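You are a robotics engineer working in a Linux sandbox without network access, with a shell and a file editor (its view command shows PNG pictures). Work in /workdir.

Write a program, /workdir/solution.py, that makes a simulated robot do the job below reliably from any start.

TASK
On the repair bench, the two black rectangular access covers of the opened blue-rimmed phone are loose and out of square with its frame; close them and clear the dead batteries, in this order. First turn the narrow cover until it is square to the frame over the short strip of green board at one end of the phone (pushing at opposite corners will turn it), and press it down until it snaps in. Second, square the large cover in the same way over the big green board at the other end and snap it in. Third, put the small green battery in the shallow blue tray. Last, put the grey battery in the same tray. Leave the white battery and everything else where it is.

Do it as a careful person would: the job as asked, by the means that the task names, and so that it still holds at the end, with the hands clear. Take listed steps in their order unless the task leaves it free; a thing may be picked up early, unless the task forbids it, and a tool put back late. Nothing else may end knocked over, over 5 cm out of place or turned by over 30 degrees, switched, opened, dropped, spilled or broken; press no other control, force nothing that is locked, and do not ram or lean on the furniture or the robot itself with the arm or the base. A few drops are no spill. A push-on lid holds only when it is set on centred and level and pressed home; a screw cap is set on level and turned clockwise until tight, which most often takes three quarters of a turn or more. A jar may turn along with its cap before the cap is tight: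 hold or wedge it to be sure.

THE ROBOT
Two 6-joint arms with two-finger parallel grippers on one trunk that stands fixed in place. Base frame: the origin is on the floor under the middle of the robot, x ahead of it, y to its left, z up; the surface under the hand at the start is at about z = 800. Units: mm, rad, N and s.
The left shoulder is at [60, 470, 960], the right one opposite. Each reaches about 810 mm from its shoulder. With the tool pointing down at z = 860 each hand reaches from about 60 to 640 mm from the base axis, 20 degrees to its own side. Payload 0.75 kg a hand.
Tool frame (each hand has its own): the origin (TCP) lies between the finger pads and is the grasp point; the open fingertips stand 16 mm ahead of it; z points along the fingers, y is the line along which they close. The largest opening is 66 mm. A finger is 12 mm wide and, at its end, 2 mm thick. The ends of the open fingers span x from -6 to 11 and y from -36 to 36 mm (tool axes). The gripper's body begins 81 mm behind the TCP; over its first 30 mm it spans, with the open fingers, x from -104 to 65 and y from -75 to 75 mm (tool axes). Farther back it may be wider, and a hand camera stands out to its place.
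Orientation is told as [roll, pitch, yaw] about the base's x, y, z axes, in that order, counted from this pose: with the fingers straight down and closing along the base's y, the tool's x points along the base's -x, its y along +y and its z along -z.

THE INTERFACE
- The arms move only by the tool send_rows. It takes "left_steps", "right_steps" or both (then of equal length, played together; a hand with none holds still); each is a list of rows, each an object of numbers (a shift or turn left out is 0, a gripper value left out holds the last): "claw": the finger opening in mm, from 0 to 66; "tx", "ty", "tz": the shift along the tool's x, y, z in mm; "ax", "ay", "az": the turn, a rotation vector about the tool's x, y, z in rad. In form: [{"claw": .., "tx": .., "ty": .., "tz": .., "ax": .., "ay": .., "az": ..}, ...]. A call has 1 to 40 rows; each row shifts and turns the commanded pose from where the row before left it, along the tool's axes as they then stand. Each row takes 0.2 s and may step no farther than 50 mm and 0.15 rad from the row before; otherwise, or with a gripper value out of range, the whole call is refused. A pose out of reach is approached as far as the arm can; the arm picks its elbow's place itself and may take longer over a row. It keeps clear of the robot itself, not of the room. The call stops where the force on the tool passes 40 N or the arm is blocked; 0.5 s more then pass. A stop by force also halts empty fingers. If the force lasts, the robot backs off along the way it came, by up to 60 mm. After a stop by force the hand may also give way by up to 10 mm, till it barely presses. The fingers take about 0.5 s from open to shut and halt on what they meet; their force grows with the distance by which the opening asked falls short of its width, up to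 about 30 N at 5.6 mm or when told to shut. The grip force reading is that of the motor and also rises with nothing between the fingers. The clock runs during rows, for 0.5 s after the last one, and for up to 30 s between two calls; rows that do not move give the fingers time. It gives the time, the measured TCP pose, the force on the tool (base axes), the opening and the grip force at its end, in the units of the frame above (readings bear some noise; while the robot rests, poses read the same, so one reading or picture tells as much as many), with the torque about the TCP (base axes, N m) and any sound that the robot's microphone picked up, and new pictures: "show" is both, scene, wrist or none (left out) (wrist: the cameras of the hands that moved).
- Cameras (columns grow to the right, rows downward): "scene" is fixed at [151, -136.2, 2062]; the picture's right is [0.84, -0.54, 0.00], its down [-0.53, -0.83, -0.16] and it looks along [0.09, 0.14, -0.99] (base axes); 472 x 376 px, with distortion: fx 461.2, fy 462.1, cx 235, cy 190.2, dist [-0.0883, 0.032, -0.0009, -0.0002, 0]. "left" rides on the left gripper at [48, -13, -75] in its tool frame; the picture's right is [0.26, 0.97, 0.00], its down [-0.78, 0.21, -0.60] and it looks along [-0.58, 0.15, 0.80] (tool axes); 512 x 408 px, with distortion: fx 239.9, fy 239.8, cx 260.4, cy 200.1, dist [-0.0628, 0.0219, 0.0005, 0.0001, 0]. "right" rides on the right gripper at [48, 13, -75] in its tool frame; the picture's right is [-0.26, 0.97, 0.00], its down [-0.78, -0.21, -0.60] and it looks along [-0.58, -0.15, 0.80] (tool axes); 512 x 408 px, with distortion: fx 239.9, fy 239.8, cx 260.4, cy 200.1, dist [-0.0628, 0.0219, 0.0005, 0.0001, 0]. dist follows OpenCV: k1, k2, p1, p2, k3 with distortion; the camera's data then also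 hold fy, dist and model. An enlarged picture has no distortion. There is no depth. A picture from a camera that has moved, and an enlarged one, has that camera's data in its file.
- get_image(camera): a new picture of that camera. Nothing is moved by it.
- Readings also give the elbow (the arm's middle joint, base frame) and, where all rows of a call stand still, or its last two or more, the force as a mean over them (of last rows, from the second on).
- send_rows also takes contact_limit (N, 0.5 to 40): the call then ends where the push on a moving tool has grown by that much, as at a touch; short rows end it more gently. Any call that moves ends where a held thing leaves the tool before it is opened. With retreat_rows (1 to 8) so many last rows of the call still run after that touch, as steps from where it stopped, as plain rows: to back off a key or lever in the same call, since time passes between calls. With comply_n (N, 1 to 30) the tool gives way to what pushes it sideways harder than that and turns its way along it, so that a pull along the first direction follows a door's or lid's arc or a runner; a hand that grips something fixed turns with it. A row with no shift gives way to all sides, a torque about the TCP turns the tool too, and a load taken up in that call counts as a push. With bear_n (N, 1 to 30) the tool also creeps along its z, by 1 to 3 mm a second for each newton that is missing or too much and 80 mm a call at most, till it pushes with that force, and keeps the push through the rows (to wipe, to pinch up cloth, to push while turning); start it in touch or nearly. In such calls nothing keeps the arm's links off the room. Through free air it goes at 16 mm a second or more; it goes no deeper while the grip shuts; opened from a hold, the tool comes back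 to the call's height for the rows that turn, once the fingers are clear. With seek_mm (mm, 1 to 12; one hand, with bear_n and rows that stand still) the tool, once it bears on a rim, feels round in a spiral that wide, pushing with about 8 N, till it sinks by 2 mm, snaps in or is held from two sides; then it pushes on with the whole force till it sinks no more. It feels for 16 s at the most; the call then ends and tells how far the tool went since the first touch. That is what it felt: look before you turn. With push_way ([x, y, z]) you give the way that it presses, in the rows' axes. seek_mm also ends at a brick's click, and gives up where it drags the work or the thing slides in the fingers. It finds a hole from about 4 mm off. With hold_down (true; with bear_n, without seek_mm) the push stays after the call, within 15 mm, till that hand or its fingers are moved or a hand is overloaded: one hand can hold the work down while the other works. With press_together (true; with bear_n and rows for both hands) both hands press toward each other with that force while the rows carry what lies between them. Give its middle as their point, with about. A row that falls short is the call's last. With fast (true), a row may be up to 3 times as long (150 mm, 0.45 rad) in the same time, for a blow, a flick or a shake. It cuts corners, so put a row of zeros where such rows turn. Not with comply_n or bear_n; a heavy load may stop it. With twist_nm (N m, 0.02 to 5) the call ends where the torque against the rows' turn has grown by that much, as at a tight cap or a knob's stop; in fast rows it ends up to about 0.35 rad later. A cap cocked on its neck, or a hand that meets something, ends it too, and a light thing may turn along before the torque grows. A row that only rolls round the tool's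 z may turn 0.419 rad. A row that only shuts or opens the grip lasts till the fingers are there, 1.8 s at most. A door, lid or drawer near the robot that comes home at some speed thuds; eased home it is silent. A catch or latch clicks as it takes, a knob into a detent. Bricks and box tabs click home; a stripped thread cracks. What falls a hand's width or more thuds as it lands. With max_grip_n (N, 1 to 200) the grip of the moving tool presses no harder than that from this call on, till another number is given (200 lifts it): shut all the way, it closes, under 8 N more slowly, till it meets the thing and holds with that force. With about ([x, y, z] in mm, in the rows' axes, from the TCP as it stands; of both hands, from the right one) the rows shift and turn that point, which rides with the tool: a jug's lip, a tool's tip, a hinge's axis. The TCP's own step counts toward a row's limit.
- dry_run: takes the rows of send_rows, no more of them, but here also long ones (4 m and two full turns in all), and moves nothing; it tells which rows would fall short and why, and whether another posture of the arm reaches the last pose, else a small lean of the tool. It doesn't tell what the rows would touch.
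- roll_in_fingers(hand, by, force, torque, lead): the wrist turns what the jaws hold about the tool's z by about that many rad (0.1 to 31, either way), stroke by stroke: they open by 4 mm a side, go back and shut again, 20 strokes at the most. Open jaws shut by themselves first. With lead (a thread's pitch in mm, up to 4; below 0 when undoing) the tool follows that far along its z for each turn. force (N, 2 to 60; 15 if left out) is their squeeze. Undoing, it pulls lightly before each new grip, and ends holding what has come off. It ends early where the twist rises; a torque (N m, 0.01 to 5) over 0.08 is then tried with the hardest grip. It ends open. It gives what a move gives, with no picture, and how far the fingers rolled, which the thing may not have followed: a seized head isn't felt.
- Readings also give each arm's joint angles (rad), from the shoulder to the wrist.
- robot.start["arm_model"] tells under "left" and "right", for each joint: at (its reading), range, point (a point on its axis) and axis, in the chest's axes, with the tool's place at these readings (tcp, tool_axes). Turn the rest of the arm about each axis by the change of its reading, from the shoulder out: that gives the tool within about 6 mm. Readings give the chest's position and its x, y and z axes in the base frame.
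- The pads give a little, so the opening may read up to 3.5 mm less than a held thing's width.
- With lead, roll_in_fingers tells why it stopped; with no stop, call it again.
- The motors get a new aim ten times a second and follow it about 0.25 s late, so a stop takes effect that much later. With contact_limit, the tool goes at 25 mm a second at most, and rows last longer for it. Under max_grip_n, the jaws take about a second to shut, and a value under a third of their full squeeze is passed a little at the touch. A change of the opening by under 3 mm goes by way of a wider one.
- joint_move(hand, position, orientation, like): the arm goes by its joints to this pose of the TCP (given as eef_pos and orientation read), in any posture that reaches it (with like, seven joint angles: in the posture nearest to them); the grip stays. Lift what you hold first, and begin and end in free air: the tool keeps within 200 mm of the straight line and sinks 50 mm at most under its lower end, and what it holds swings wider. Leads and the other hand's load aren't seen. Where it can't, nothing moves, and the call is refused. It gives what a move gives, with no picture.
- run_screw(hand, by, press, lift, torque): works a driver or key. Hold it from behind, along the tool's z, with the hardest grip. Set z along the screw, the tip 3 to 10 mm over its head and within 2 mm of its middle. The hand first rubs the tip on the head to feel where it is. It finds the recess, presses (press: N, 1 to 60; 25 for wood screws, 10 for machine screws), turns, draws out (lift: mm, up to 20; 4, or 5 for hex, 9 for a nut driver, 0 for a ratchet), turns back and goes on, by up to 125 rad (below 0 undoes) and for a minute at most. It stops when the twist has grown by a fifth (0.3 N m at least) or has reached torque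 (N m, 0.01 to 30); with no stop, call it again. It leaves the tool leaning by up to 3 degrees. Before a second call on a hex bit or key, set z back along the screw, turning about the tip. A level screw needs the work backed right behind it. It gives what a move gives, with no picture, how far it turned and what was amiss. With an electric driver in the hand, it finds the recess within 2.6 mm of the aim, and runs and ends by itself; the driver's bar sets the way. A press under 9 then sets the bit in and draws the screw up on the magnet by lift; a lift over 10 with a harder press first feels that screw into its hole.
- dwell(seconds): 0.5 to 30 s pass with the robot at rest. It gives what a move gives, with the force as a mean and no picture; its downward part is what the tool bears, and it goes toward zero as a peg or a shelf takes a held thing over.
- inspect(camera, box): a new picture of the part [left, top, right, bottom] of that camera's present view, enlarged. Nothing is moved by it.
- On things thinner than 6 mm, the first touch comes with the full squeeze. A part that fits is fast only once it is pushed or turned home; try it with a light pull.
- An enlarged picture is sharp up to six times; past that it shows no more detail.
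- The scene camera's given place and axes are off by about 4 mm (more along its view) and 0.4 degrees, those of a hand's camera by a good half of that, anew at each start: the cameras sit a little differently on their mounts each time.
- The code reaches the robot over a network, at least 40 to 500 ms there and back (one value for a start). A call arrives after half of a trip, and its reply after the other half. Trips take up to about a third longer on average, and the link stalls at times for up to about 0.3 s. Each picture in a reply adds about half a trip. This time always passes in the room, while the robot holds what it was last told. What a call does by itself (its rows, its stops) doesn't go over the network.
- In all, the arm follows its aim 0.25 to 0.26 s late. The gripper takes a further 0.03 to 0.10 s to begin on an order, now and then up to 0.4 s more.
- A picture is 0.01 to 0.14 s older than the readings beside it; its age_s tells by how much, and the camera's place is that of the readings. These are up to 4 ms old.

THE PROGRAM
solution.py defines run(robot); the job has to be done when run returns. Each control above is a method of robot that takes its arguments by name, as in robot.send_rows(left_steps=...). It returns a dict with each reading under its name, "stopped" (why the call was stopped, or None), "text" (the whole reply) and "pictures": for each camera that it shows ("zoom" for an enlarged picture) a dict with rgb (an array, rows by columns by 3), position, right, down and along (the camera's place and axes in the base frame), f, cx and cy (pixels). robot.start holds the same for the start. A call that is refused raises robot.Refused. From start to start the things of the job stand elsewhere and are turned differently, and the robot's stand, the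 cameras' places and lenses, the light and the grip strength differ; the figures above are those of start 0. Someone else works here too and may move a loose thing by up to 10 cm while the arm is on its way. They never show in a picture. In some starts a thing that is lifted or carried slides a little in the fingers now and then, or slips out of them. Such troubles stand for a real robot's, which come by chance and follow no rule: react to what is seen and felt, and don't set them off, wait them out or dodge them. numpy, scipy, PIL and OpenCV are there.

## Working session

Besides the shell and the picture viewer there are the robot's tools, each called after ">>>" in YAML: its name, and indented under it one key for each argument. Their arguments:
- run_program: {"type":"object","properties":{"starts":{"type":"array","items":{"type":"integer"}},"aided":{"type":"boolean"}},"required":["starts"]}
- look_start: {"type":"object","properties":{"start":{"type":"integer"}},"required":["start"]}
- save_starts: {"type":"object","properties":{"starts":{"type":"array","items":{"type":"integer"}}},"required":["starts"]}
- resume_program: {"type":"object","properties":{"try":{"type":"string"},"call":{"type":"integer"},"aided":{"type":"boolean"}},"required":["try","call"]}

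Start 0 reads:
time_s: 0.0
left_eef_pos: [317.2, 158.4, 1069.5]
left_orientation: [0.007, 0.007, 0.0]
left_contact_force: [-0.4, 0.4, 0.5]
left_moment: [0.02, -0.02, -0.02]
left_grip_width: 66.2
left_grip_force: 0.1
left_joint angles: [0.881, 0.161, 0.0, 1.335, 0.0, 1.656, 0.88]
left_elbow: [128.5, 388.6, 1248.8]
right_eef_pos: [280.4, -73.6, 1064.6]
right_orientation: [-0.012, 0.007, 0.002]
right_contact_force: [-0.2, -0.4, -0.1]
right_moment: [-0.03, -0.01, 0.05]
right_grip_width: 65.9
right_grip_force: 0.1
right_joint angles: [1.063, 0.353, 0.0, 1.073, 0.0, 1.73, 1.061]
right_elbow: [134.9, -331.2, 1222.3]
chest position: [-0.0, -0.1, 960.1]
chest axes: [[1.0, -0.0002, 0.0], [0.0002, 1.0, 0.0], [0.0, 0.0, 1.0]]
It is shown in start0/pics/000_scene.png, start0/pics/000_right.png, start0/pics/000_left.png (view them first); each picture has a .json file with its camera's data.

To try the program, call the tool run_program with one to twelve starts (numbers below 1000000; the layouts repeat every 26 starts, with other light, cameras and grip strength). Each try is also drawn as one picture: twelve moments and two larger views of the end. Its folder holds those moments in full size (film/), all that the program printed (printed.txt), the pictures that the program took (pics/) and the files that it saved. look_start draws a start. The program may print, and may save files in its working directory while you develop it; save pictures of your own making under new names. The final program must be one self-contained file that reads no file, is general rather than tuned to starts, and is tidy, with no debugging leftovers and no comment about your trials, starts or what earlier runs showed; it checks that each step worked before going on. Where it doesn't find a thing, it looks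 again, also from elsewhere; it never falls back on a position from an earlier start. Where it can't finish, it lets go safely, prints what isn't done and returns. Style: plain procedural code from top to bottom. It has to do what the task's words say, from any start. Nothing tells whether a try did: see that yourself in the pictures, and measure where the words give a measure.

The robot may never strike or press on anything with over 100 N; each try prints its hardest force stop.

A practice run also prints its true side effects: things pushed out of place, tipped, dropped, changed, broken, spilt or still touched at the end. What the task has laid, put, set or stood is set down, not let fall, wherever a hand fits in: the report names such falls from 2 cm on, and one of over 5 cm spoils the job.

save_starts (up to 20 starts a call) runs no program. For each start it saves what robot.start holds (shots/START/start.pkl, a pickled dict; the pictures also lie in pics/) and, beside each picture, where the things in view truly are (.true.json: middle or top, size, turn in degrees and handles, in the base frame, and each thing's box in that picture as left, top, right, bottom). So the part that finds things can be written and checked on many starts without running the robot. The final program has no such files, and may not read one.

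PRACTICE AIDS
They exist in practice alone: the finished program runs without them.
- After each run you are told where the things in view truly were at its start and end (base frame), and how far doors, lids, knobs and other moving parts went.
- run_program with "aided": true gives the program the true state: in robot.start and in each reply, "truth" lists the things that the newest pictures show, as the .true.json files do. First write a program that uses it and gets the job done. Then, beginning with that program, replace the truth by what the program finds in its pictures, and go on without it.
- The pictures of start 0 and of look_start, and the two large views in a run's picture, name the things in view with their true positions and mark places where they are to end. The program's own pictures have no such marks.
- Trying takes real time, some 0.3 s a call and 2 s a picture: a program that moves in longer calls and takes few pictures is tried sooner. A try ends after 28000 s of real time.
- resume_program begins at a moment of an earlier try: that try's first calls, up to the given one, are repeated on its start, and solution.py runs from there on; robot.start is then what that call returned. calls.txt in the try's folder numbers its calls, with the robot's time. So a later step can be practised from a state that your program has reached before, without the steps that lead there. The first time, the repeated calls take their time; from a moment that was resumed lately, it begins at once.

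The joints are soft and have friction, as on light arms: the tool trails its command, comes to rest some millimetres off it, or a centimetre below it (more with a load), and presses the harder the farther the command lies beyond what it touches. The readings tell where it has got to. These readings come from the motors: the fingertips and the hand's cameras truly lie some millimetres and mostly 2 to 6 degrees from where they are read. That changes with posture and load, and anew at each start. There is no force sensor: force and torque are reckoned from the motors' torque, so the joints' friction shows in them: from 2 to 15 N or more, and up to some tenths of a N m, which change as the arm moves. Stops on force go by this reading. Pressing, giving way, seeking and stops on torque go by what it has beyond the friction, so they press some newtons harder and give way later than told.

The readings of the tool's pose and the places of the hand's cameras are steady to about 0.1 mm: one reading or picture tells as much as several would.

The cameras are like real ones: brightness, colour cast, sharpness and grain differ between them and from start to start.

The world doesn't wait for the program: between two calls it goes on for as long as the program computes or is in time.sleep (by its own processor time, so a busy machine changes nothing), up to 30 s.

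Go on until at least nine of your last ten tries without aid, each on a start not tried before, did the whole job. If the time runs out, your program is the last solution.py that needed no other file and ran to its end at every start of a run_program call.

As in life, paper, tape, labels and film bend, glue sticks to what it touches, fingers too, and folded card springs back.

```bash
cd /workdir; ls -laR . | head -50; cat start0/pics/*.json; nproc; free -g; python3 -c "import cv2, numpy, scipy; print(cv2.__version__, numpy.__version__, scipy.__version__)"
```

```text
.:
total 16
drwxr-xr-x  4 agent agent 4096 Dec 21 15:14 .
drwxr-xr-x 22 root  root  4096 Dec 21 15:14 ..
drwxr-xr-x  2 agent agent 4096 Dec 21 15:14 pics
drwxr-xr-x  3 agent agent 4096 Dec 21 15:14 start0

./pics:
total 8
drwxr-xr-x 2 agent agent 4096 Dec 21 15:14 .
drwxr-xr-x 4 agent agent 4096 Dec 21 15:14 ..

./start0:
total 12
drwxr-xr-x 3 agent agent 4096 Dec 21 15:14 .
drwxr-xr-x 4 agent agent 4096 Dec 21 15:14 ..
drwxr-xr-x 2 agent agent 4096 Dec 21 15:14 pics

./start0/pics:
total 820
drwxr-xr-x 2 agent agent   4096 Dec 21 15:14 .
drwxr-xr-x 3 agent agent   4096 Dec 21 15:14 ..
-rw-r--r-- 1 agent agent    273 Jan  1  1970 000_left.json
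-rw-r--r-- 1 agent agent 270364 Jan  1  1970 000_left.png
-rw-r--r-- 1 agent agent    272 Jan  1  1970 000_right.json
-rw-r--r-- 1 agent agent 293584 Jan  1  1970 000_right.png
-rw-r--r-- 1 agent agent    275 Jan  1  1970 000_scene.json
-rw-r--r-- 1 agent agent 249809 Jan  1  1970 000_scene.png
{"position": [270.1, 145.5, 1144.7], "right": [-0.2566, 0.9665, 0.0086], "down": [0.779, 0.2015, 0.5938], "along": [0.5722, 0.1591, -0.8046], "f": 239.9, "cx": 260.4, "cy": 200.1, "fy": 239.8, "dist": [-0.0628, 0.0219, 0.0005, 0.0001, 0], "model": "radial", "age_s": 0.046}{"position": [233.8, -60.2, 1139.8], "right": [0.2539, 0.9672, -0.0129], "down": [0.78, -0.1968, 0.594], "along": [0.572, -0.1609, -0.8043], "f": 239.9, "cx": 260.4, "cy": 200.1, "fy": 239.8, "dist": [-0.0628, 0.0219, 0.0005, 0.0001, 0], "model": "radial", "age_s": 0.035}{"position": [151.0, -136.2, 2062.0], "right": [0.8439, -0.5365, 0.0], "down": [-0.5295, -0.8329, -0.161], "along": [0.0864, 0.1359, -0.9869], "f": 461.2, "cx": 235.0, "cy": 190.2, "fy": 462.1, "dist": [-0.0883, 0.032, -0.0009, -0.0002, 0], "model": "radial", "age_s": 0.078}2
               total        used        free      shared  buff/cache   available
Mem:               3           0           3           0           0           3
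Swap:              0           0           0
4.12.0 2.3.5 1.16.1
```

View /workdir/start0/pics/000_scene.png

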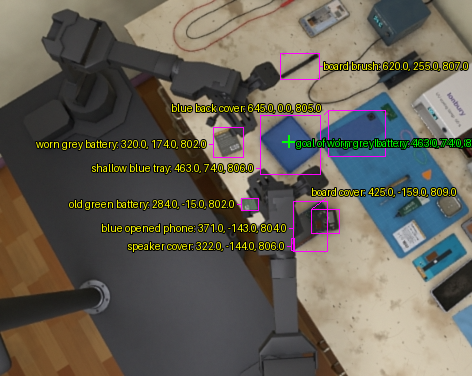

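View /workdir/start0/pics/000_right.png

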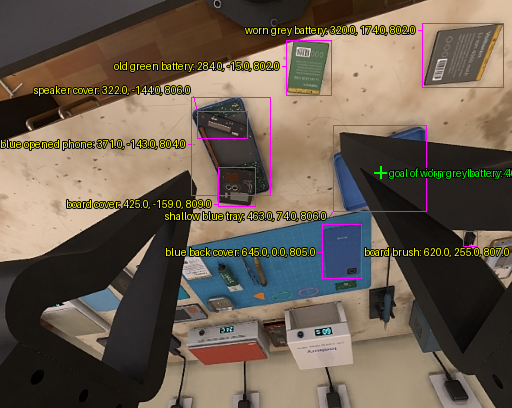

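View /workdir/start0/pics/000_left.png

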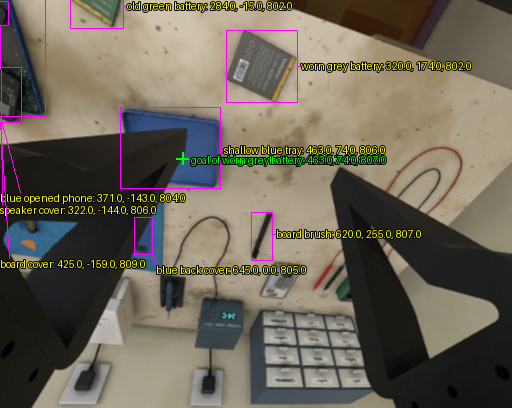

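>>> save_starts:
  starts: [0,1,2,3,4,5,6,7,8,9,10,11,12,13,14,15,16,17,18,19]

```text
shots/0: start.pkl, pics/000_scene.true.json, pics/000_right.true.json, pics/000_left.true.json
shots/1: start.pkl, pics/000_scene.true.json, pics/000_right.true.json, pics/000_left.true.json
shots/2: start.pkl, pics/000_scene.true.json, pics/000_right.true.json, pics/000_left.true.json
shots/3: start.pkl, pics/000_scene.true.json, pics/000_right.true.json, pics/000_left.true.json
shots/4: start.pkl, pics/000_scene.true.json, pics/000_right.true.json, pics/000_left.true.json
shots/5: start.pkl, pics/000_scene.true.json, pics/000_right.true.json, pics/000_left.true.json
shots/6: start.pkl, pics/000_scene.true.json, pics/000_right.true.json, pics/000_left.true.json
shots/7: start.pkl, pics/000_scene.true.json, pics/000_right.true.json, pics/000_left.true.json
shots/8: start.pkl, pics/000_scene.true.json, pics/000_right.true.json, pics/000_left.true.json
shots/9: start.pkl, pics/000_scene.true.json, pics/000_right.true.json, pics/000_left.true.json
shots/10: start.pkl, pics/000_scene.true.json, pics/000_right.true.json, pics/000_left.true.json
shots/11: start.pkl, pics/000_scene.true.json, pics/000_right.true.json, pics/000_left.true.json
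shots/12: start.pkl, pics/000_scene.true.json, pics/000_right.true.json, pics/000_left.true.json
shots/13: start.pkl, pics/000_scene.true.json, pics/000_right.true.json, pics/000_left.true.json
shots/14: start.pkl, pics/000_scene.true.json, pics/000_right.true.json, pics/000_left.true.json
shots/15: start.pkl, pics/000_scene.true.json, pics/000_right.true.json, pics/000_left.true.json
shots/16: start.pkl, pics/000_scene.true.json, pics/000_right.true.json, pics/000_left.true.json
shots/17: start.pkl, pics/000_scene.true.json, pics/000_right.true.json, pics/000_left.true.json
shots/18: start.pkl, pics/000_scene.true.json, pics/000_right.true.json, pics/000_left.true.json
shots/19: start.pkl, pics/000_scene.true.json, pics/000_right.true.json, pics/000_left.true.json
```

>>> save_starts:
  starts: [20,21,22,23,24,25]

```text
shots/20: start.pkl, pics/000_scene.true.json, pics/000_right.true.json, pics/000_left.true.json
shots/21: start.pkl, pics/000_scene.true.json, pics/000_right.true.json, pics/000_left.true.json
shots/22: start.pkl, pics/000_scene.true.json, pics/000_right.true.json, pics/000_left.true.json
shots/23: start.pkl, pics/000_scene.true.json, pics/000_right.true.json, pics/000_left.true.json
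shots/24: start.pkl, pics/000_scene.true.json, pics/000_right.true.json, pics/000_left.true.json
shots/25: start.pkl, pics/000_scene.true.json, pics/000_right.true.json, pics/000_left.true.json
```

```bash
cd /workdir; ls shots/0 shots/0/pics; cat shots/0/pics/000_right.true.json; echo; cat shots/0/pics/000_scene.true.json; echo; python3 -c "
import pickle
d=pickle.load(open('shots/0/start.pkl','rb'))
for k,v in d.items():
    if k=='pictures':
        for c,p in v.items(): print(c,{a:(b if a!='rgb' else b.shape) for a,b in p.items()})
    else: print(k,v)
"
```

```text
shots/0:
pics
start.pkl

shots/0/pics:
000_left.json
000_left.png
000_left.true.json
000_right.json
000_right.png
000_right.true.json
000_scene.json
000_scene.png
000_scene.true.json
{"time_s": 0.0, "things": [{"name": "blue opened phone", "centre": [371.0, -143.0, 804.0], "size": [74.0, 157.0, 7.0], "yaw": -90.0, "tilt": 0, "foot_top_z": [800.0, 807.0], "box": [191, 97, 270, 195]}, {"name": "old green battery", "centre": [284.0, -15.0, 802.0], "size": [44.0, 60.0, 5.0], "yaw": -110.0, "tilt": 0, "foot_top_z": [800.0, 805.0], "box": [286, 40, 331, 95]}, {"name": "shallow blue tray", "centre": [463.0, 74.0, 806.0], "size": [115.0, 135.0, 13.0], "yaw": -174.0, "tilt": 0, "foot_top_z": [800.0, 813.0], "box": [333, 125, 426, 211]}, {"name": "worn grey battery", "centre": [320.0, 174.0, 802.0], "size": [61.0, 73.0, 5.0], "yaw": -10.0, "tilt": 0, "foot_top_z": [800.0, 805.0], "box": [422, 23, 503, 87]}, {"name": "speaker cover", "centre": [322.0, -144.0, 806.0], "size": [69.0, 21.0, 4.0], "yaw": -124.0, "tilt": 0, "foot_top_z": [804.0, 808.0], "box": [197, 111, 247, 138]}, {"name": "board cover", "centre": [425.0, -159.0, 809.0], "size": [69.0, 58.0, 4.0], "yaw": -24.0, "tilt": 0, "foot_top_z": [807.0, 811.0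], "box": [218, 167, 255, 206]}, {"name": "board brush", "centre": [620.0, 255.0, 807.0], "size": [12.0, 130.0, 15.0], "yaw": -90.0, "tilt": 0, "foot_top_z": [800.0, 815.0], "box": [463, 231, 477, 246]}, {"name": "blue back cover", "centre": [645.0, 0.0, 805.0], "size": [74.0, 157.0, 2.0], "yaw": -93.0, "tilt": 0, "foot_top_z": [804.0, 806.0], "box": [322, 224, 361, 278]}]}
{"time_s": 0.0, "things": [{"name": "blue opened phone", "centre": [371.0, -143.0, 804.0], "size": [74.0, 157.0, 7.0], "yaw": -90.0, "tilt": 0, "foot_top_z": [800.0, 807.0], "box": [293, 201, 327, 251]}, {"name": "old green battery", "centre": [284.0, -15.0, 802.0], "size": [44.0, 60.0, 5.0], "yaw": -110.0, "tilt": 0, "foot_top_z": [800.0, 805.0], "box": [241, 198, 258, 210]}, {"name": "shallow blue tray", "centre": [463.0, 74.0, 806.0], "size": [115.0, 135.0, 13.0], "yaw": -174.0, "tilt": 0, "foot_top_z": [800.0, 813.0], "box": [260, 115, 320, 174]}, {"name": "worn grey battery", "centre": [320.0, 174.0, 802.0], "size": [61.0, 73.0, 5.0], "yaw": -10.0, "tilt": 0, "foot_top_z": [800.0, 805.0], "box": [213, 127, 243, 157]}, {"name": "speaker cover", "centre": [322.0, -144.0, 806.0], "size": [69.0, 21.0, 4.0], "yaw": -124.0, "tilt": 0, "foot_top_z": [804.0, 808.0], "box": [291, 238, 294, 250]}, {"name": "board cover", "centre": [425.0, -159.0, 809.0], "size": [69.0, 58.0, 4.0], "yaw": -24.0, "tilt": 0, "foot_top_z": [807.0, 811.0], "box": [311, 209, 339, 233]}, {"name": "board brush", "centre": [620.0, 255.0, 807.0], "size": [12.0, 130.0, 15.0], "yaw": -90.0, "tilt": 0, "foot_top_z": [800.0, 815.0], "box": [280, 53, 319, 79]}, {"name": "blue back cover", "centre": [645.0, 0.0, 805.0], "size": [74.0, 157.0, 2.0], "yaw": -93.0, "tilt": 0, "foot_top_z": [804.0, 806.0], "box": [328, 110, 385, 156]}]}
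stopped None
text time_s: 0.0
left_eef_pos: [317.2, 158.4, 1069.5]
left_orientation: [0.007, 0.007, 0.0]
left_contact_force: [-0.4, 0.4, 0.5]
left_moment: [0.02, -0.02, -0.02]
left_grip_width: 66.2
left_grip_force: 0.1
left_joint angles: [0.881, 0.161, 0.0, 1.335, 0.0, 1.656, 0.88]
left_elbow: [128.5, 388.6, 1248.8]
right_eef_pos: [280.4, -73.6, 1064.6]
right_orientation: [-0.012, 0.007, 0.002]
right_contact_force: [-0.2, -0.4, -0.1]
right_moment: [-0.03, -0.01, 0.05]
right_grip_width: 65.9
right_grip_force: 0.1
right_joint angles: [1.063, 0.353, 0.0, 1.073, 0.0, 1.73, 1.061]
right_elbow: [134.9, -331.2, 1222.3]
chest position: [-0.0, -0.1, 960.1]
chest axes: [[1.0, -0.0002, 0.0], [0.0002, 1.0, 0.0], [0.0, 0.0, 1.0]]
time_s 0.0
left_eef_pos [317.2, 158.4, 1069.5]
left_orientation [0.007, 0.007, 0.0]
left_contact_force [-0.4, 0.4, 0.5]
left_moment [0.02, -0.02, -0.02]
left_grip_width 66.2
left_grip_force 0.1
left_joint angles [0.881, 0.161, 0.0, 1.335, 0.0, 1.656, 0.88]
left_elbow [128.5, 388.6, 1248.8]
right_eef_pos [280.4, -73.6, 1064.6]
right_orientation [-0.012, 0.007, 0.002]
right_contact_force [-0.2, -0.4, -0.1]
right_moment [-0.03, -0.01, 0.05]
right_grip_width 65.9
right_grip_force 0.1
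right_joint angles [1.063, 0.353, 0.0, 1.073, 0.0, 1.73, 1.061]
right_elbow [134.9, -331.2, 1222.3]
chest position [-0.0, -0.1, 960.1]
chest axes [[1.0, -0.0002, 0.0], [0.0002, 1.0, 0.0], [0.0, 0.0, 1.0]]
scene {'position': array([ 151. , -136.2, 2062. ]), 'right': array([ 0.8439, -0.5365,  0.    ]), 'down': array([-0.5295, -0.8329, -0.161 ]), 'along': array([ 0.0864,  0.1359, -0.9869]), 'f': 461.2, 'cx': 235.0, 'cy': 190.2, 'fy': 462.1, 'dist': array([-0.0883,  0.032 , -0.0009, -0.0002,  0.    ]), 'model': 'radial', 'age_s': 0.078, 'rgb': (376, 472, 3)}
right {'position': array([ 233.8,  -60.2, 1139.8]), 'right': array([ 0.2539,  0.9672, -0.0129]), 'down': array([ 0.78  , -0.1968,  0.594 ]), 'along': array([ 0.572 , -0.1609, -0.8043]), 'f': 239.9, 'cx': 260.4, 'cy': 200.1, 'fy': 239.8, 'dist': array([-0.0628,  0.0219,  0.0005,  0.0001,  0.    ]), 'model': 'radial', 'age_s': 0.035, 'rgb': (408, 512, 3)}
left {'position': array([ 270.1,  145.5, 1144.7]), 'right': array([-0.2566,  0.9665,  0.0086]), 'down': array([0.779 , 0.2015, 0.5938]), 'along': array([ 0.5722,  0.1591, -0.8046]), 'f': 239.9, 'cx': 260.4, 'cy': 200.1, 'fy': 239.8, 'dist': array([-0.0628,  0.0219,  0.0005,  0.0001,  0.    ]), 'model': 'radial', 'age_s': 0.046, 'rgb': (408, 512, 3)}
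arm_model {'left': {'at': [0.88087, 0.16057, 0.0, 1.3343, 0.00087, 1.65649, 0.88], 'range': [[-3.05433, 3.05433], [-1.81514, 1.22173], [0.0, 0.0], [0.03491, 3.10669], [-3.05433, 3.05433], [-1.8326, 2.19911], [-3.05433, 3.05433]], 'point': [[60.0, 470.0, -48.1], [60.0, 470.0, 0.0], [60.0, 470.0, 0.0], [127.9, 387.7, 286.6], [254.9, 233.9, 301.8], [318.3, 157.0, 309.4], [317.6, 157.7, 204.6]], 'axis': [[0.0, 0.0, -1.0], [0.7713, 0.6365, 0.0], [0.0, 0.0, 0.0], [0.7713, 0.6365, 0.0], [-0.6347, 0.7691, -0.0758], [0.7713, 0.6364, -0.0008], [0.0069, -0.0071, 1.0]], 'slides': [False, False, False, False, False, False, False], 'tcp': [317.0, 158.4, 109.6], 'tool_axes': [[-1.0, 0.0001, 0.0061], [0.0001, 1.0, 0.0071], [-0.0061, 0.0071, -1.0]]}, 'right': {'at': [1.06325, 0.35256, 0.0, 1.07408, 0.00087, 1.72875, 1.06133], 'range': [[-3.05433, 3.05433], [-1.81514, 1.22173], [0.0, 0.0], [0.03491, 3.10669], [-3.05433, 3.05433], [-1.8326, 2.19911], [-3.05433, 3.05433]], 'point': [[60.0, -470.0, -48.0], [60.0, -470.0, 0.0], [60.0, -470.0, 0.0], [137.5, -330.6, 261.0], [233.7, -157.6, 289.7], [281.8, -71.2, 304.1], [281.0, -72.4, 199.3]], 'axis': [[0.0, 0.0, 1.0], [-0.8739, 0.486, 0.0], [0.0, 0.0, 0.0], [-0.8739, 0.486, 0.0], [0.481, 0.8649, 0.1437], [-0.874, 0.4859, 0.0008], [-0.0074, -0.0117, -0.9999]], 'slides': [False, False, False, False, False, False, False], 'tcp': [280.4, -73.5, 104.4], 'tool_axes': [[-1.0, -0.0012, 0.0066], [-0.0013, 0.9999, -0.0117], [-0.0066, -0.0117, -0.9999]]}}
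```

```bash
cd /workdir; mkdir -p dev; cat > dev/list.py <<'E'
import json,glob
for s in range(26):
    th={}
    for c in ['scene','right','left']:
        for t in json.load(open(f'shots/{s}/pics/000_{c}.true.json'))['things']:
            th[t['name']]=t
    print('--',s)
    for n,t in th.items():
        print('   ',n,t['centre'],t['size'],t['yaw'],t['tilt'],t['foot_top_z'], {k:v for k,v in t.items() if k not in('name','centre','size','yaw','tilt','foot_top_z','box')} or '')
E
python3 dev/list.py; python3 -c "
from PIL import Image
for c in ['scene','right','left']:
  im=Image.open(f'shots/0/pics/000_{c}.png'); im.resize((im.width*3,im.height*3),Image.BICUBIC).save(f'dev/{c}0.png')
"
```

```text
-- 0
    blue opened phone [371.0, -143.0, 804.0] [74.0, 157.0, 7.0] -90.0 0 [800.0, 807.0] 
    old green battery [284.0, -15.0, 802.0] [44.0, 60.0, 5.0] -110.0 0 [800.0, 805.0] 
    shallow blue tray [463.0, 74.0, 806.0] [115.0, 135.0, 13.0] -174.0 0 [800.0, 813.0] 
    worn grey battery [320.0, 174.0, 802.0] [61.0, 73.0, 5.0] -10.0 0 [800.0, 805.0] 
    speaker cover [322.0, -144.0, 806.0] [69.0, 21.0, 4.0] -124.0 0 [804.0, 808.0] 
    board cover [425.0, -159.0, 809.0] [69.0, 58.0, 4.0] -24.0 0 [807.0, 811.0] 
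    board brush [620.0, 255.0, 807.0] [12.0, 130.0, 15.0] -90.0 0 [800.0, 815.0] 
    blue back cover [645.0, 0.0, 805.0] [74.0, 157.0, 2.0] -93.0 0 [804.0, 806.0] 
-- 1
    blue opened phone [460.0, -101.0, 804.0] [74.0, 157.0, 7.0] 18.0 0 [800.0, 807.0] 
    old green battery [345.0, 51.0, 802.0] [44.0, 60.0, 5.0] -1.0 0 [800.0, 805.0] 
    shallow blue tray [513.0, 109.0, 806.0] [115.0, 135.0, 13.0] -94.0 0 [800.0, 813.0] 
    worn grey battery [356.0, 205.0, 802.0] [61.0, 73.0, 5.0] -135.0 0 [800.0, 805.0] 
    board cover [458.0, -44.0, 809.0] [69.0, 58.0, 4.0] 84.0 0 [807.0, 811.0] 
    speaker cover [476.0, -147.0, 806.0] [69.0, 21.0, 4.0] -16.0 0 [804.0, 808.0] 
    long tweezers [689.0, -153.0, 807.0] [10.0, 118.0, 6.0] -88.0 0 [804.0, 810.0] 
    new white battery [650.0, -270.0, 806.0] [61.0, 73.0, 4.0] -90.0 0 [804.0, 808.0] 
    brass precision screwdriver [685.0, -129.0, 809.0] [13.0, 121.0, 13.0] -94.0 1 [802.0, 817.0] 
    full glue tube [698.0, -205.0, 812.0] [33.0, 120.0, 17.0] -90.0 0 [804.0, 821.0] 
    work board [715.0, -100.0, 802.0] [420.0, 250.0, 4.0] -90.0 0 [800.0, 804.0] 
-- 2
    blue opened phone [435.0, -120.0, 804.0] [74.0, 157.0, 7.0] -133.0 0 [800.0, 807.0] 
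    old green battery [326.0, 135.0, 802.0] [44.0, 60.0, 5.0] -164.0 0 [800.0, 805.0] 
    shallow blue tray [463.0, 123.0, 806.0] [115.0, 135.0, 13.0] -82.0 0 [800.0, 813.0] 
    worn grey battery [368.0, 240.0, 802.0] [61.0, 73.0, 5.0] -92.0 0 [800.0, 805.0] 
    speaker cover [399.0, -87.0, 806.0] [69.0, 21.0, 4.0] -168.0 0 [804.0, 808.0] 
    board cover [464.0, -169.0, 809.0] [69.0, 58.0, 4.0] -67.0 0 [807.0, 811.0] 
    long tweezers [639.0, -153.0, 807.0] [10.0, 118.0, 6.0] -88.0 0 [804.0, 810.0] 
    board brush [620.0, 305.0, 807.0] [12.0, 130.0, 15.0] -90.0 0 [800.0, 815.0] 
    brass precision screwdriver [635.0, -129.0, 809.0] [13.0, 121.0, 13.0] -94.0 1 [802.0, 817.0] 
    blue back cover [645.0, 50.0, 805.0] [74.0, 157.0, 2.0] -93.0 0 [804.0, 806.0] 
    work board [665.0, -100.0, 802.0] [420.0, 250.0, 4.0] -90.0 0 [800.0, 804.0] 
    new white battery [600.0, -270.0, 806.0] [61.0, 73.0, 4.0] -90.0 0 [804.0, 808.0] Traceback (most recent call last):
  File "/workdir/dev/list.py", line 9, in <module>
    print('   ',n,t['centre'],t['size'],t['yaw'],t['tilt'],t['foot_top_z'], {k:v for k,v in t.items() if k not in('name','centre','size','yaw','tilt','foot_top_z','box')} or '')
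                              ~^^^^^^^^
KeyError: 'size'
```

View /workdir/dev/right0.png

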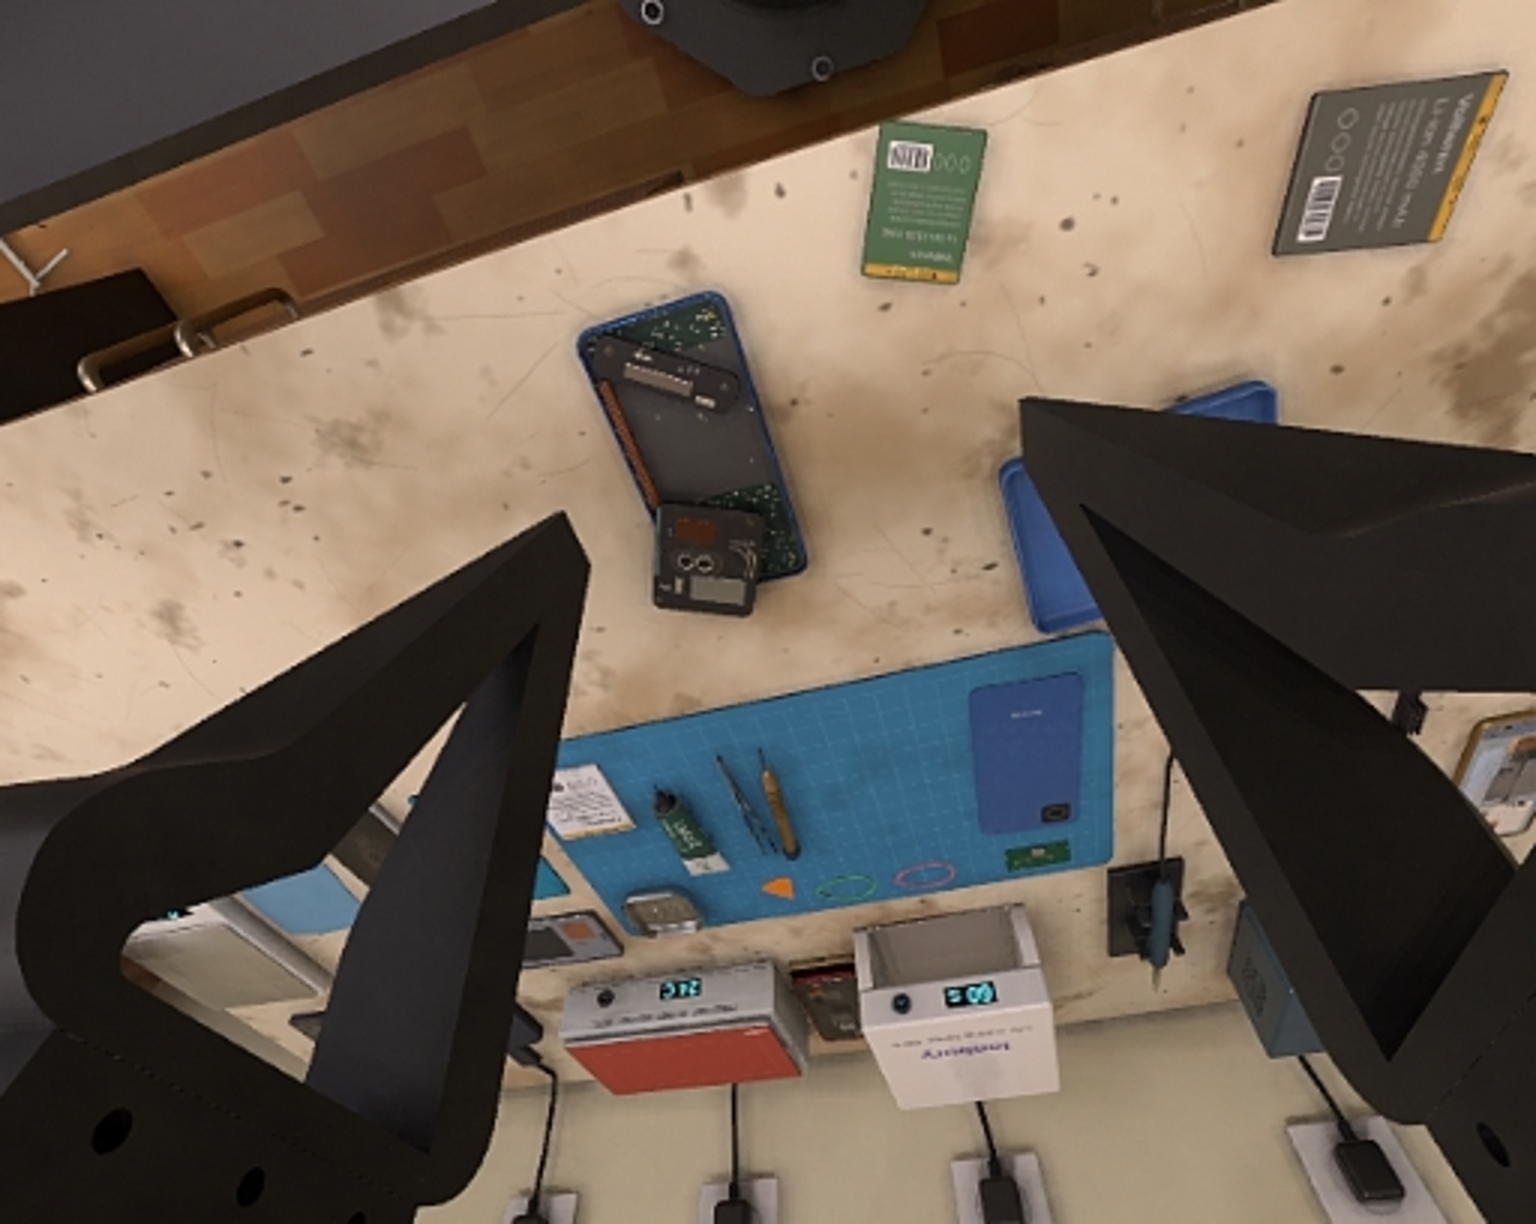

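```bash
cd /workdir; cat > dev/list.py <<'E'
import json,glob,numpy as np
def load(s):
    th={}
    for c in ['scene','right','left']:
        for t in json.load(open(f'shots/{s}/pics/000_{c}.true.json'))['things']:
            if t['name'] not in th or 'size' in t: th[t['name']]=t
    return th
if __name__=='__main__':
  names=set()
  for s in range(26):
    th=load(s); names|=set(th)
    p=th['blue opened phone']; a=np.radians(p['yaw']); R=np.array([[np.cos(a),-np.sin(a)],[np.sin(a),np.cos(a)]])
    out=f"{s:2d} ph {p['centre'][:2]} {p['yaw']:5.0f} "
    for n in ['speaker cover','board cover']:
        t=th.get(n)
        if t and 'size' in t:
            d=R.T@(np.array(t['centre'][:2])-p['centre'][:2])
            out+=f"| {n[:2]} {d.round(0)} {(t['yaw']-p['yaw']+180)%360-180:4.0f} z{t['foot_top_z']} t{t['tilt']} "
        else: out+=f'| {t}'
    for n in ['old green battery','worn grey battery','shallow blue tray']:
        t=th.get(n)
        out+=f"| {t['centre'][:2]} {t['yaw']:.0f}" if t and 'size' in t else f'| {t}'
    print(out)
  print(names)
  for s in range(26):
    for n,t in load(s).items():
        if 'size' not in t: print(s,t)
E
python3 dev/list.py
```

```text
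 0 ph [371.0, -143.0]   -90 | sp [  1. -49.]  -34 z[804.0, 808.0] t0 | bo [16. 54.]   66 z[807.0, 811.0] t0 | [284.0, -15.0] -110| [320.0, 174.0] -10| [463.0, 74.0] -174
 1 ph [460.0, -101.0]    18 | sp [  1. -49.]  -34 z[804.0, 808.0] t0 | bo [16. 55.]   66 z[807.0, 811.0] t0 | [345.0, 51.0] -1| [356.0, 205.0] -135| [513.0, 109.0] -94
 2 ph [435.0, -120.0]  -133 | sp [  0. -49.]  -35 z[804.0, 808.0] t0 | bo [16. 55.]   66 z[807.0, 811.0] t0 | [326.0, 135.0] -164| [368.0, 240.0] -92| [463.0, 123.0] -82
 3 ph [416.0, -117.0]    94 | sp [  1. -49.]  -35 z[804.0, 808.0] t0 | bo [17. 54.]   66 z[807.0, 811.0] t0 | [304.0, -14.0] 174| [329.0, 256.0] -41| [460.0, 50.0] -174
 4 ph [431.0, -85.0]    26 | sp [  1. -48.]  -34 z[804.0, 808.0] t0 | bo [16. 55.]   66 z[807.0, 811.0] t0 | [295.0, 14.0] -110| [284.0, 209.0] 39| [478.0, 106.0] 2
 5 ph [374.0, -131.0]   122 | sp [  0. -49.]  -35 z[804.0, 808.0] t0 | bo [16. 55.]   66 z[807.0, 811.0] t0 | [309.0, 23.0] -94| [359.0, 197.0] 21| [452.0, 40.0] 64
 6 ph [362.0, -139.0]    54 | sp [  1. -49.]  -35 z[804.0, 808.0] t0 | bo [16. 54.]   66 z[807.0, 811.0] t0 | [308.0, 51.0] -87| [294.0, 185.0] 50| [464.0, 28.0] 8
 7 ph [427.0, -140.0]   160 | sp [  1. -49.]  -34 z[804.0, 808.0] t0 | bo [16. 55.]   66 z[807.0, 811.0] t0 | [224.0, 97.0] 176| [298.0, 197.0] -69| [348.0, 48.0] 67
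 8 ph [362.0, -185.0]   127 | sp [  0. -49.]  -35 z[804.0, 808.0] t0 | bo [17. 54.]   66 z[807.0, 811.0] t0 | [336.0, -41.0] 118| [305.0, 64.0] -2| [470.0, 10.0] -90
 9 ph [383.0, -69.0]   -30 | sp [  1. -49.]  -35 z[804.0, 808.0] t0 | bo [16. 54.]   66 z[807.0, 811.0] t0 | [231.0, -48.0] -143| [362.0, 275.0] 65| [307.0, 91.0] -88
10 ph [321.0, -113.0]    95 | sp [  1. -49.]  -34 z[804.0, 808.0] t0 | bo [16. 55.]   66 z[807.0, 811.0] t0 | [262.0, 20.0] 167| [306.0, 199.0] -75| [404.0, 52.0] 171
11 ph [484.0, -81.0]  -168 | sp [  1. -49.]  -35 z[804.0, 808.0] t0 | bo [17. 54.]   66 z[807.0, 811.0] t0 | [339.0, 51.0] -100| [392.0, 188.0] -27| [525.0, 98.0] 176
12 ph [451.0, -182.0]   -29 | sp [  1. -49.]  -34 z[804.0, 808.0] t0 | bo [17. 54.]   66 z[807.0, 811.0] t0 | [365.0, 16.0] 121| [388.0, 193.0] 69| [499.0, 17.0] 1
13 ph [392.0, -126.0]  -160 | sp [  0. -49.]  -35 z[804.0, 808.0] t0 | bo [17. 55.]   66 z[807.0, 811.0] t0 | [270.0, 44.0] 155| [317.0, 238.0] -42| [397.0, 82.0] -164
14 ph [357.0, -113.0]   -46 | sp [  0. -49.]  -35 z[804.0, 808.0] t0 | bo [16. 54.]   66 z[807.0, 811.0] t0 | [267.0, 14.0] -95| [250.0, 112.0] 55| [410.0, 130.0] -159
15 ph [503.0, -128.0]   -40 | sp [  1. -49.]  -34 z[804.0, 808.0] t0 | bo [16. 54.]   66 z[807.0, 811.0] t0 | [376.0, -66.0] -91| [483.0, 217.0] -165| [377.0, 73.0] -21
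16 ph [312.0, -132.0]  -163 | sp [  1. -49.]  -35 z[804.0, 808.0] t0 | bo [17. 55.]   66 z[807.0, 811.0] t0 | [296.0, 0.0] -179| [282.0, 230.0] -77| [414.0, 70.0] -5
17 ph [411.0, -136.0]   -80 | sp [  1. -49.]  -35 z[804.0, 808.0] t0 | bo [17. 54.]   66 z[807.0, 811.0] t0 | [325.0, 78.0] 167| [322.0, 223.0] -11| [455.0, 57.0] -26
18 ph [329.0, -80.0]    57 | sp [  1. -49.]  -35 z[804.0, 808.0] t0 | bo [16. 54.]   66 z[807.0, 811.0] t0 | [303.0, 84.0] -99| [290.0, 298.0] 114| [421.0, 104.0] -177
19 ph [442.0, -73.0]   -18 | sp [  0. -49.]  -35 z[804.0, 808.0] t0 | bo [17. 54.]   65 z[807.0, 811.0] t0 | [291.0, 15.0] 139| [340.0, 294.0] 138| [454.0, 120.0] -109
20 ph [463.0, -116.0]    -9 | sp [  1. -49.]  -35 z[804.0, 808.0] t0 | bo [17. 54.]   66 z[807.0, 811.0] t0 | [343.0, 47.0] -85| [298.0, 133.0] -161| [475.0, 196.0] -92
21 ph [339.0, -104.0]  -127 | sp [  1. -49.]  -34 z[804.0, 808.0] t0 | bo [15. 54.]   66 z[807.0, 811.0] t0 | [353.0, 17.0] -4| [283.0, 214.0] -13| [470.0, 60.0] -90
22 ph [429.0, -106.0]   -61 | sp [  0. -49.]  -35 z[804.0, 808.0] t0 | bo [16. 54.]   66 z[807.0, 811.0] t0 | [402.0, 136.0] -102| [418.0, 228.0] 7| [511.0, 96.0] -177
23 ph [474.0, -135.0]   -77 | sp [ -0. -49.]  -35 z[804.0, 808.0] t0 | bo [16. 54.]   65 z[807.0, 811.0] t0 | [381.0, -8.0] 20| [492.0, 205.0] 91| [519.0, 39.0] 4
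24 ph [364.0, -90.0]   149 | sp [  1. -48.]  -34 z[804.0, 808.0] t0 | bo [16. 54.]   66 z[807.0, 811.0] t0 | [245.0, 93.0] -75| [289.0, 310.0] -74| [408.0, 92.0] -104
25 ph [436.0, -137.0]  -117 | sp [  1. -49.]  -34 z[804.0, 808.0] t0 | bo [16. 54.]   66 z[807.0, 811.0] t0 | [330.0, 38.0] -165| [386.0, 223.0] 47| [547.0, 195.0] -3
{'old green battery', 'work board', 'replacement display', 'red probe lead', 'orange opening pick', 'worn grey battery', 'shallow blue tray', 'speaker cover', 'new white battery', 'long tweezers', 'iron cord', 'silver phone', 'board cover', 'full glue tube', 'blue back cover', 'brass precision screwdriver', 'board brush', 'black probe lead', 'blue opened phone', 'rubber band'}
2 {'name': 'red probe lead', 'centre': [498.0, 559.0, 802.0], 'corners': [[646.0, 614.0, 814.0], [378.0, 611.0, 801.0], [364.0, 526.0, 801.0], [679.0, 495.0, 805.0]], 'top_z': 814.0, 'box': [318, 7, 429, 78]}
2 {'name': 'black probe lead', 'centre': [526.0, 560.0, 802.0], 'corners': [[646.0, 586.0, 814.0], [397.0, 579.0, 801.0], [398.0, 551.0, 801.0], [679.0, 525.0, 805.0]], 'top_z': 814.0, 'box': [334, 30, 431, 69]}
2 {'name': 'iron cord', 'centre': [707.0, 203.0, 807.0], 'corners': [[769.0, 135.0, 837.0], [874.0, 245.0, 820.0], [596.0, 222.0, 802.0], [596.0, 187.0, 802.0]], 'top_z': 837.0, 'box': [367, 160, 477, 218]}
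4 {'name': 'iron cord', 'centre': [707.0, 253.0, 807.0], 'corners': [[769.0, 185.0, 837.0], [874.0, 295.0, 820.0], [596.0, 272.0, 802.0], [596.0, 237.0, 802.0]], 'top_z': 837.0, 'box': [328, 332, 372, 384]}
6 {'name': 'iron cord', 'centre': [707.0, 203.0, 807.0], 'corners': [[769.0, 135.0, 837.0], [874.0, 245.0, 820.0], [596.0, 222.0, 802.0], [596.0, 187.0, 802.0]], 'top_z': 837.0, 'box': [210, 11, 269, 101]}
6 {'name': 'red probe lead', 'centre': [498.0, 559.0, 802.0], 'corners': [[646.0, 614.0, 814.0], [378.0, 611.0, 801.0], [364.0, 526.0, 801.0], [679.0, 495.0, 805.0]], 'top_z': 814.0, 'box': [32, 86, 99, 136]}
7 {'name': 'iron cord', 'centre': [657.0, 203.0, 807.0], 'corners': [[719.0, 135.0, 837.0], [824.0, 245.0, 820.0], [546.0, 222.0, 802.0], [546.0, 187.0, 802.0]], 'top_z': 837.0}
7 {'name': 'red probe lead', 'centre': [448.0, 559.0, 802.0], 'corners': [[596.0, 614.0, 814.0], [328.0, 611.0, 801.0], [314.0, 526.0, 801.0], [629.0, 495.0, 805.0]], 'top_z': 814.0, 'box': [452, 301, 477, 382]}
7 {'name': 'black probe lead', 'centre': [476.0, 560.0, 802.0], 'corners': [[596.0, 586.0, 814.0], [347.0, 579.0, 801.0], [348.0, 551.0, 801.0], [629.0, 525.0, 805.0]], 'top_z': 814.0, 'box': [467, 327, 476, 382]}
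10 {'name': 'iron cord', 'centre': [657.0, 153.0, 807.0], 'corners': [[719.0, 85.0, 837.0], [824.0, 195.0, 820.0], [546.0, 172.0, 802.0], [546.0, 137.0, 802.0]], 'top_z': 837.0, 'box': [272, -5, 344, 89]}
13 {'name': 'rubber band', 'centre': [710.0, -105.0, 805.0], 'corners': [[716.0, -124.0, 805.0], [719.0, -85.0, 805.0], [700.0, -87.0, 805.0], [706.0, -128.0, 805.0]], 'top_z': 805.0, 'box': [55, 262, 69, 276]}
14 {'name': 'iron cord', 'centre': [657.0, 203.0, 807.0], 'corners': [[719.0, 135.0, 837.0], [824.0, 245.0, 820.0], [546.0, 222.0, 802.0], [546.0, 187.0, 802.0]], 'top_z': 837.0, 'box': [349, 17, 460, 93]}
16 {'name': 'iron cord', 'centre': [657.0, 203.0, 807.0], 'corners': [[719.0, 135.0, 837.0], [824.0, 245.0, 820.0], [546.0, 222.0, 802.0], [546.0, 187.0, 802.0]], 'top_z': 837.0, 'box': [171, -5, 226, 58]}
16 {'name': 'red probe lead', 'centre': [448.0, 559.0, 802.0], 'corners': [[596.0, 614.0, 814.0], [328.0, 611.0, 801.0], [314.0, 526.0, 801.0], [629.0, 495.0, 805.0]], 'top_z': 814.0, 'box': [-7, 3, 68, 126]}
17 {'name': 'iron cord', 'centre': [707.0, 203.0, 807.0], 'corners': [[769.0, 135.0, 837.0], [874.0, 245.0, 820.0], [596.0, 222.0, 802.0], [596.0, 187.0, 802.0]], 'top_z': 837.0, 'box': [306, 338, 353, 384]}
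17 {'name': 'red probe lead', 'centre': [498.0, 559.0, 802.0], 'corners': [[646.0, 614.0, 814.0], [378.0, 611.0, 801.0], [364.0, 526.0, 801.0], [679.0, 495.0, 805.0]], 'top_z': 814.0, 'box': [441, 216, 476, 370]}
17 {'name': 'black probe lead', 'centre': [526.0, 560.0, 802.0], 'corners': [[646.0, 586.0, 814.0], [397.0, 579.0, 801.0], [398.0, 551.0, 801.0], [679.0, 525.0, 805.0]], 'top_z': 814.0, 'box': [459, 233, 476, 318]}
18 {'name': 'iron cord', 'centre': [657.0, 253.0, 807.0], 'corners': [[719.0, 185.0, 837.0], [824.0, 295.0, 820.0], [546.0, 272.0, 802.0], [546.0, 237.0, 802.0]], 'top_z': 837.0, 'box': [64, 68, 92, 151]}
18 {'name': 'red probe lead', 'centre': [448.0, 609.0, 802.0], 'corners': [[596.0, 664.0, 814.0], [328.0, 661.0, 801.0], [314.0, 576.0, 801.0], [629.0, 545.0, 805.0]], 'top_z': 814.0}
18 {'name': 'black probe lead', 'centre': [476.0, 610.0, 802.0], 'corners': [[596.0, 636.0, 814.0], [347.0, 629.0, 801.0], [348.0, 601.0, 801.0], [629.0, 575.0, 805.0]], 'top_z': 814.0}
24 {'name': 'red probe lead', 'centre': [448.0, 609.0, 802.0], 'corners': [[596.0, 664.0, 814.0], [328.0, 661.0, 801.0], [314.0, 576.0, 801.0], [629.0, 545.0, 805.0]], 'top_z': 814.0, 'box': [-7, 102, 46, 170]}
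24 {'name': 'rubber band', 'centre': [710.0, 10.0, 805.0], 'corners': [[716.0, -9.0, 805.0], [719.0, 29.0, 805.0], [700.0, 28.0, 805.0], [707.0, -13.0, 805.0]], 'top_z': 805.0, 'box': [266, 21, 285, 31]}
```

```bash
cd /workdir; python3 -c "
from PIL import Image
W=Image.new('RGB',(472*4,376*3))
for i in range(12):
  W.paste(Image.open(f'shots/{i}/pics/000_scene.png'),(472*(i%4),376*(i//4)))
W.save('dev/m.png')
W=Image.new('RGB',(512*4,408*3))
for i in range(12):
  W.paste(Image.open(f'shots/{i}/pics/000_right.png'),(512*(i%4),408*(i//4)))
W.save('dev/m2.png')
"
```

```text
(no output)
```

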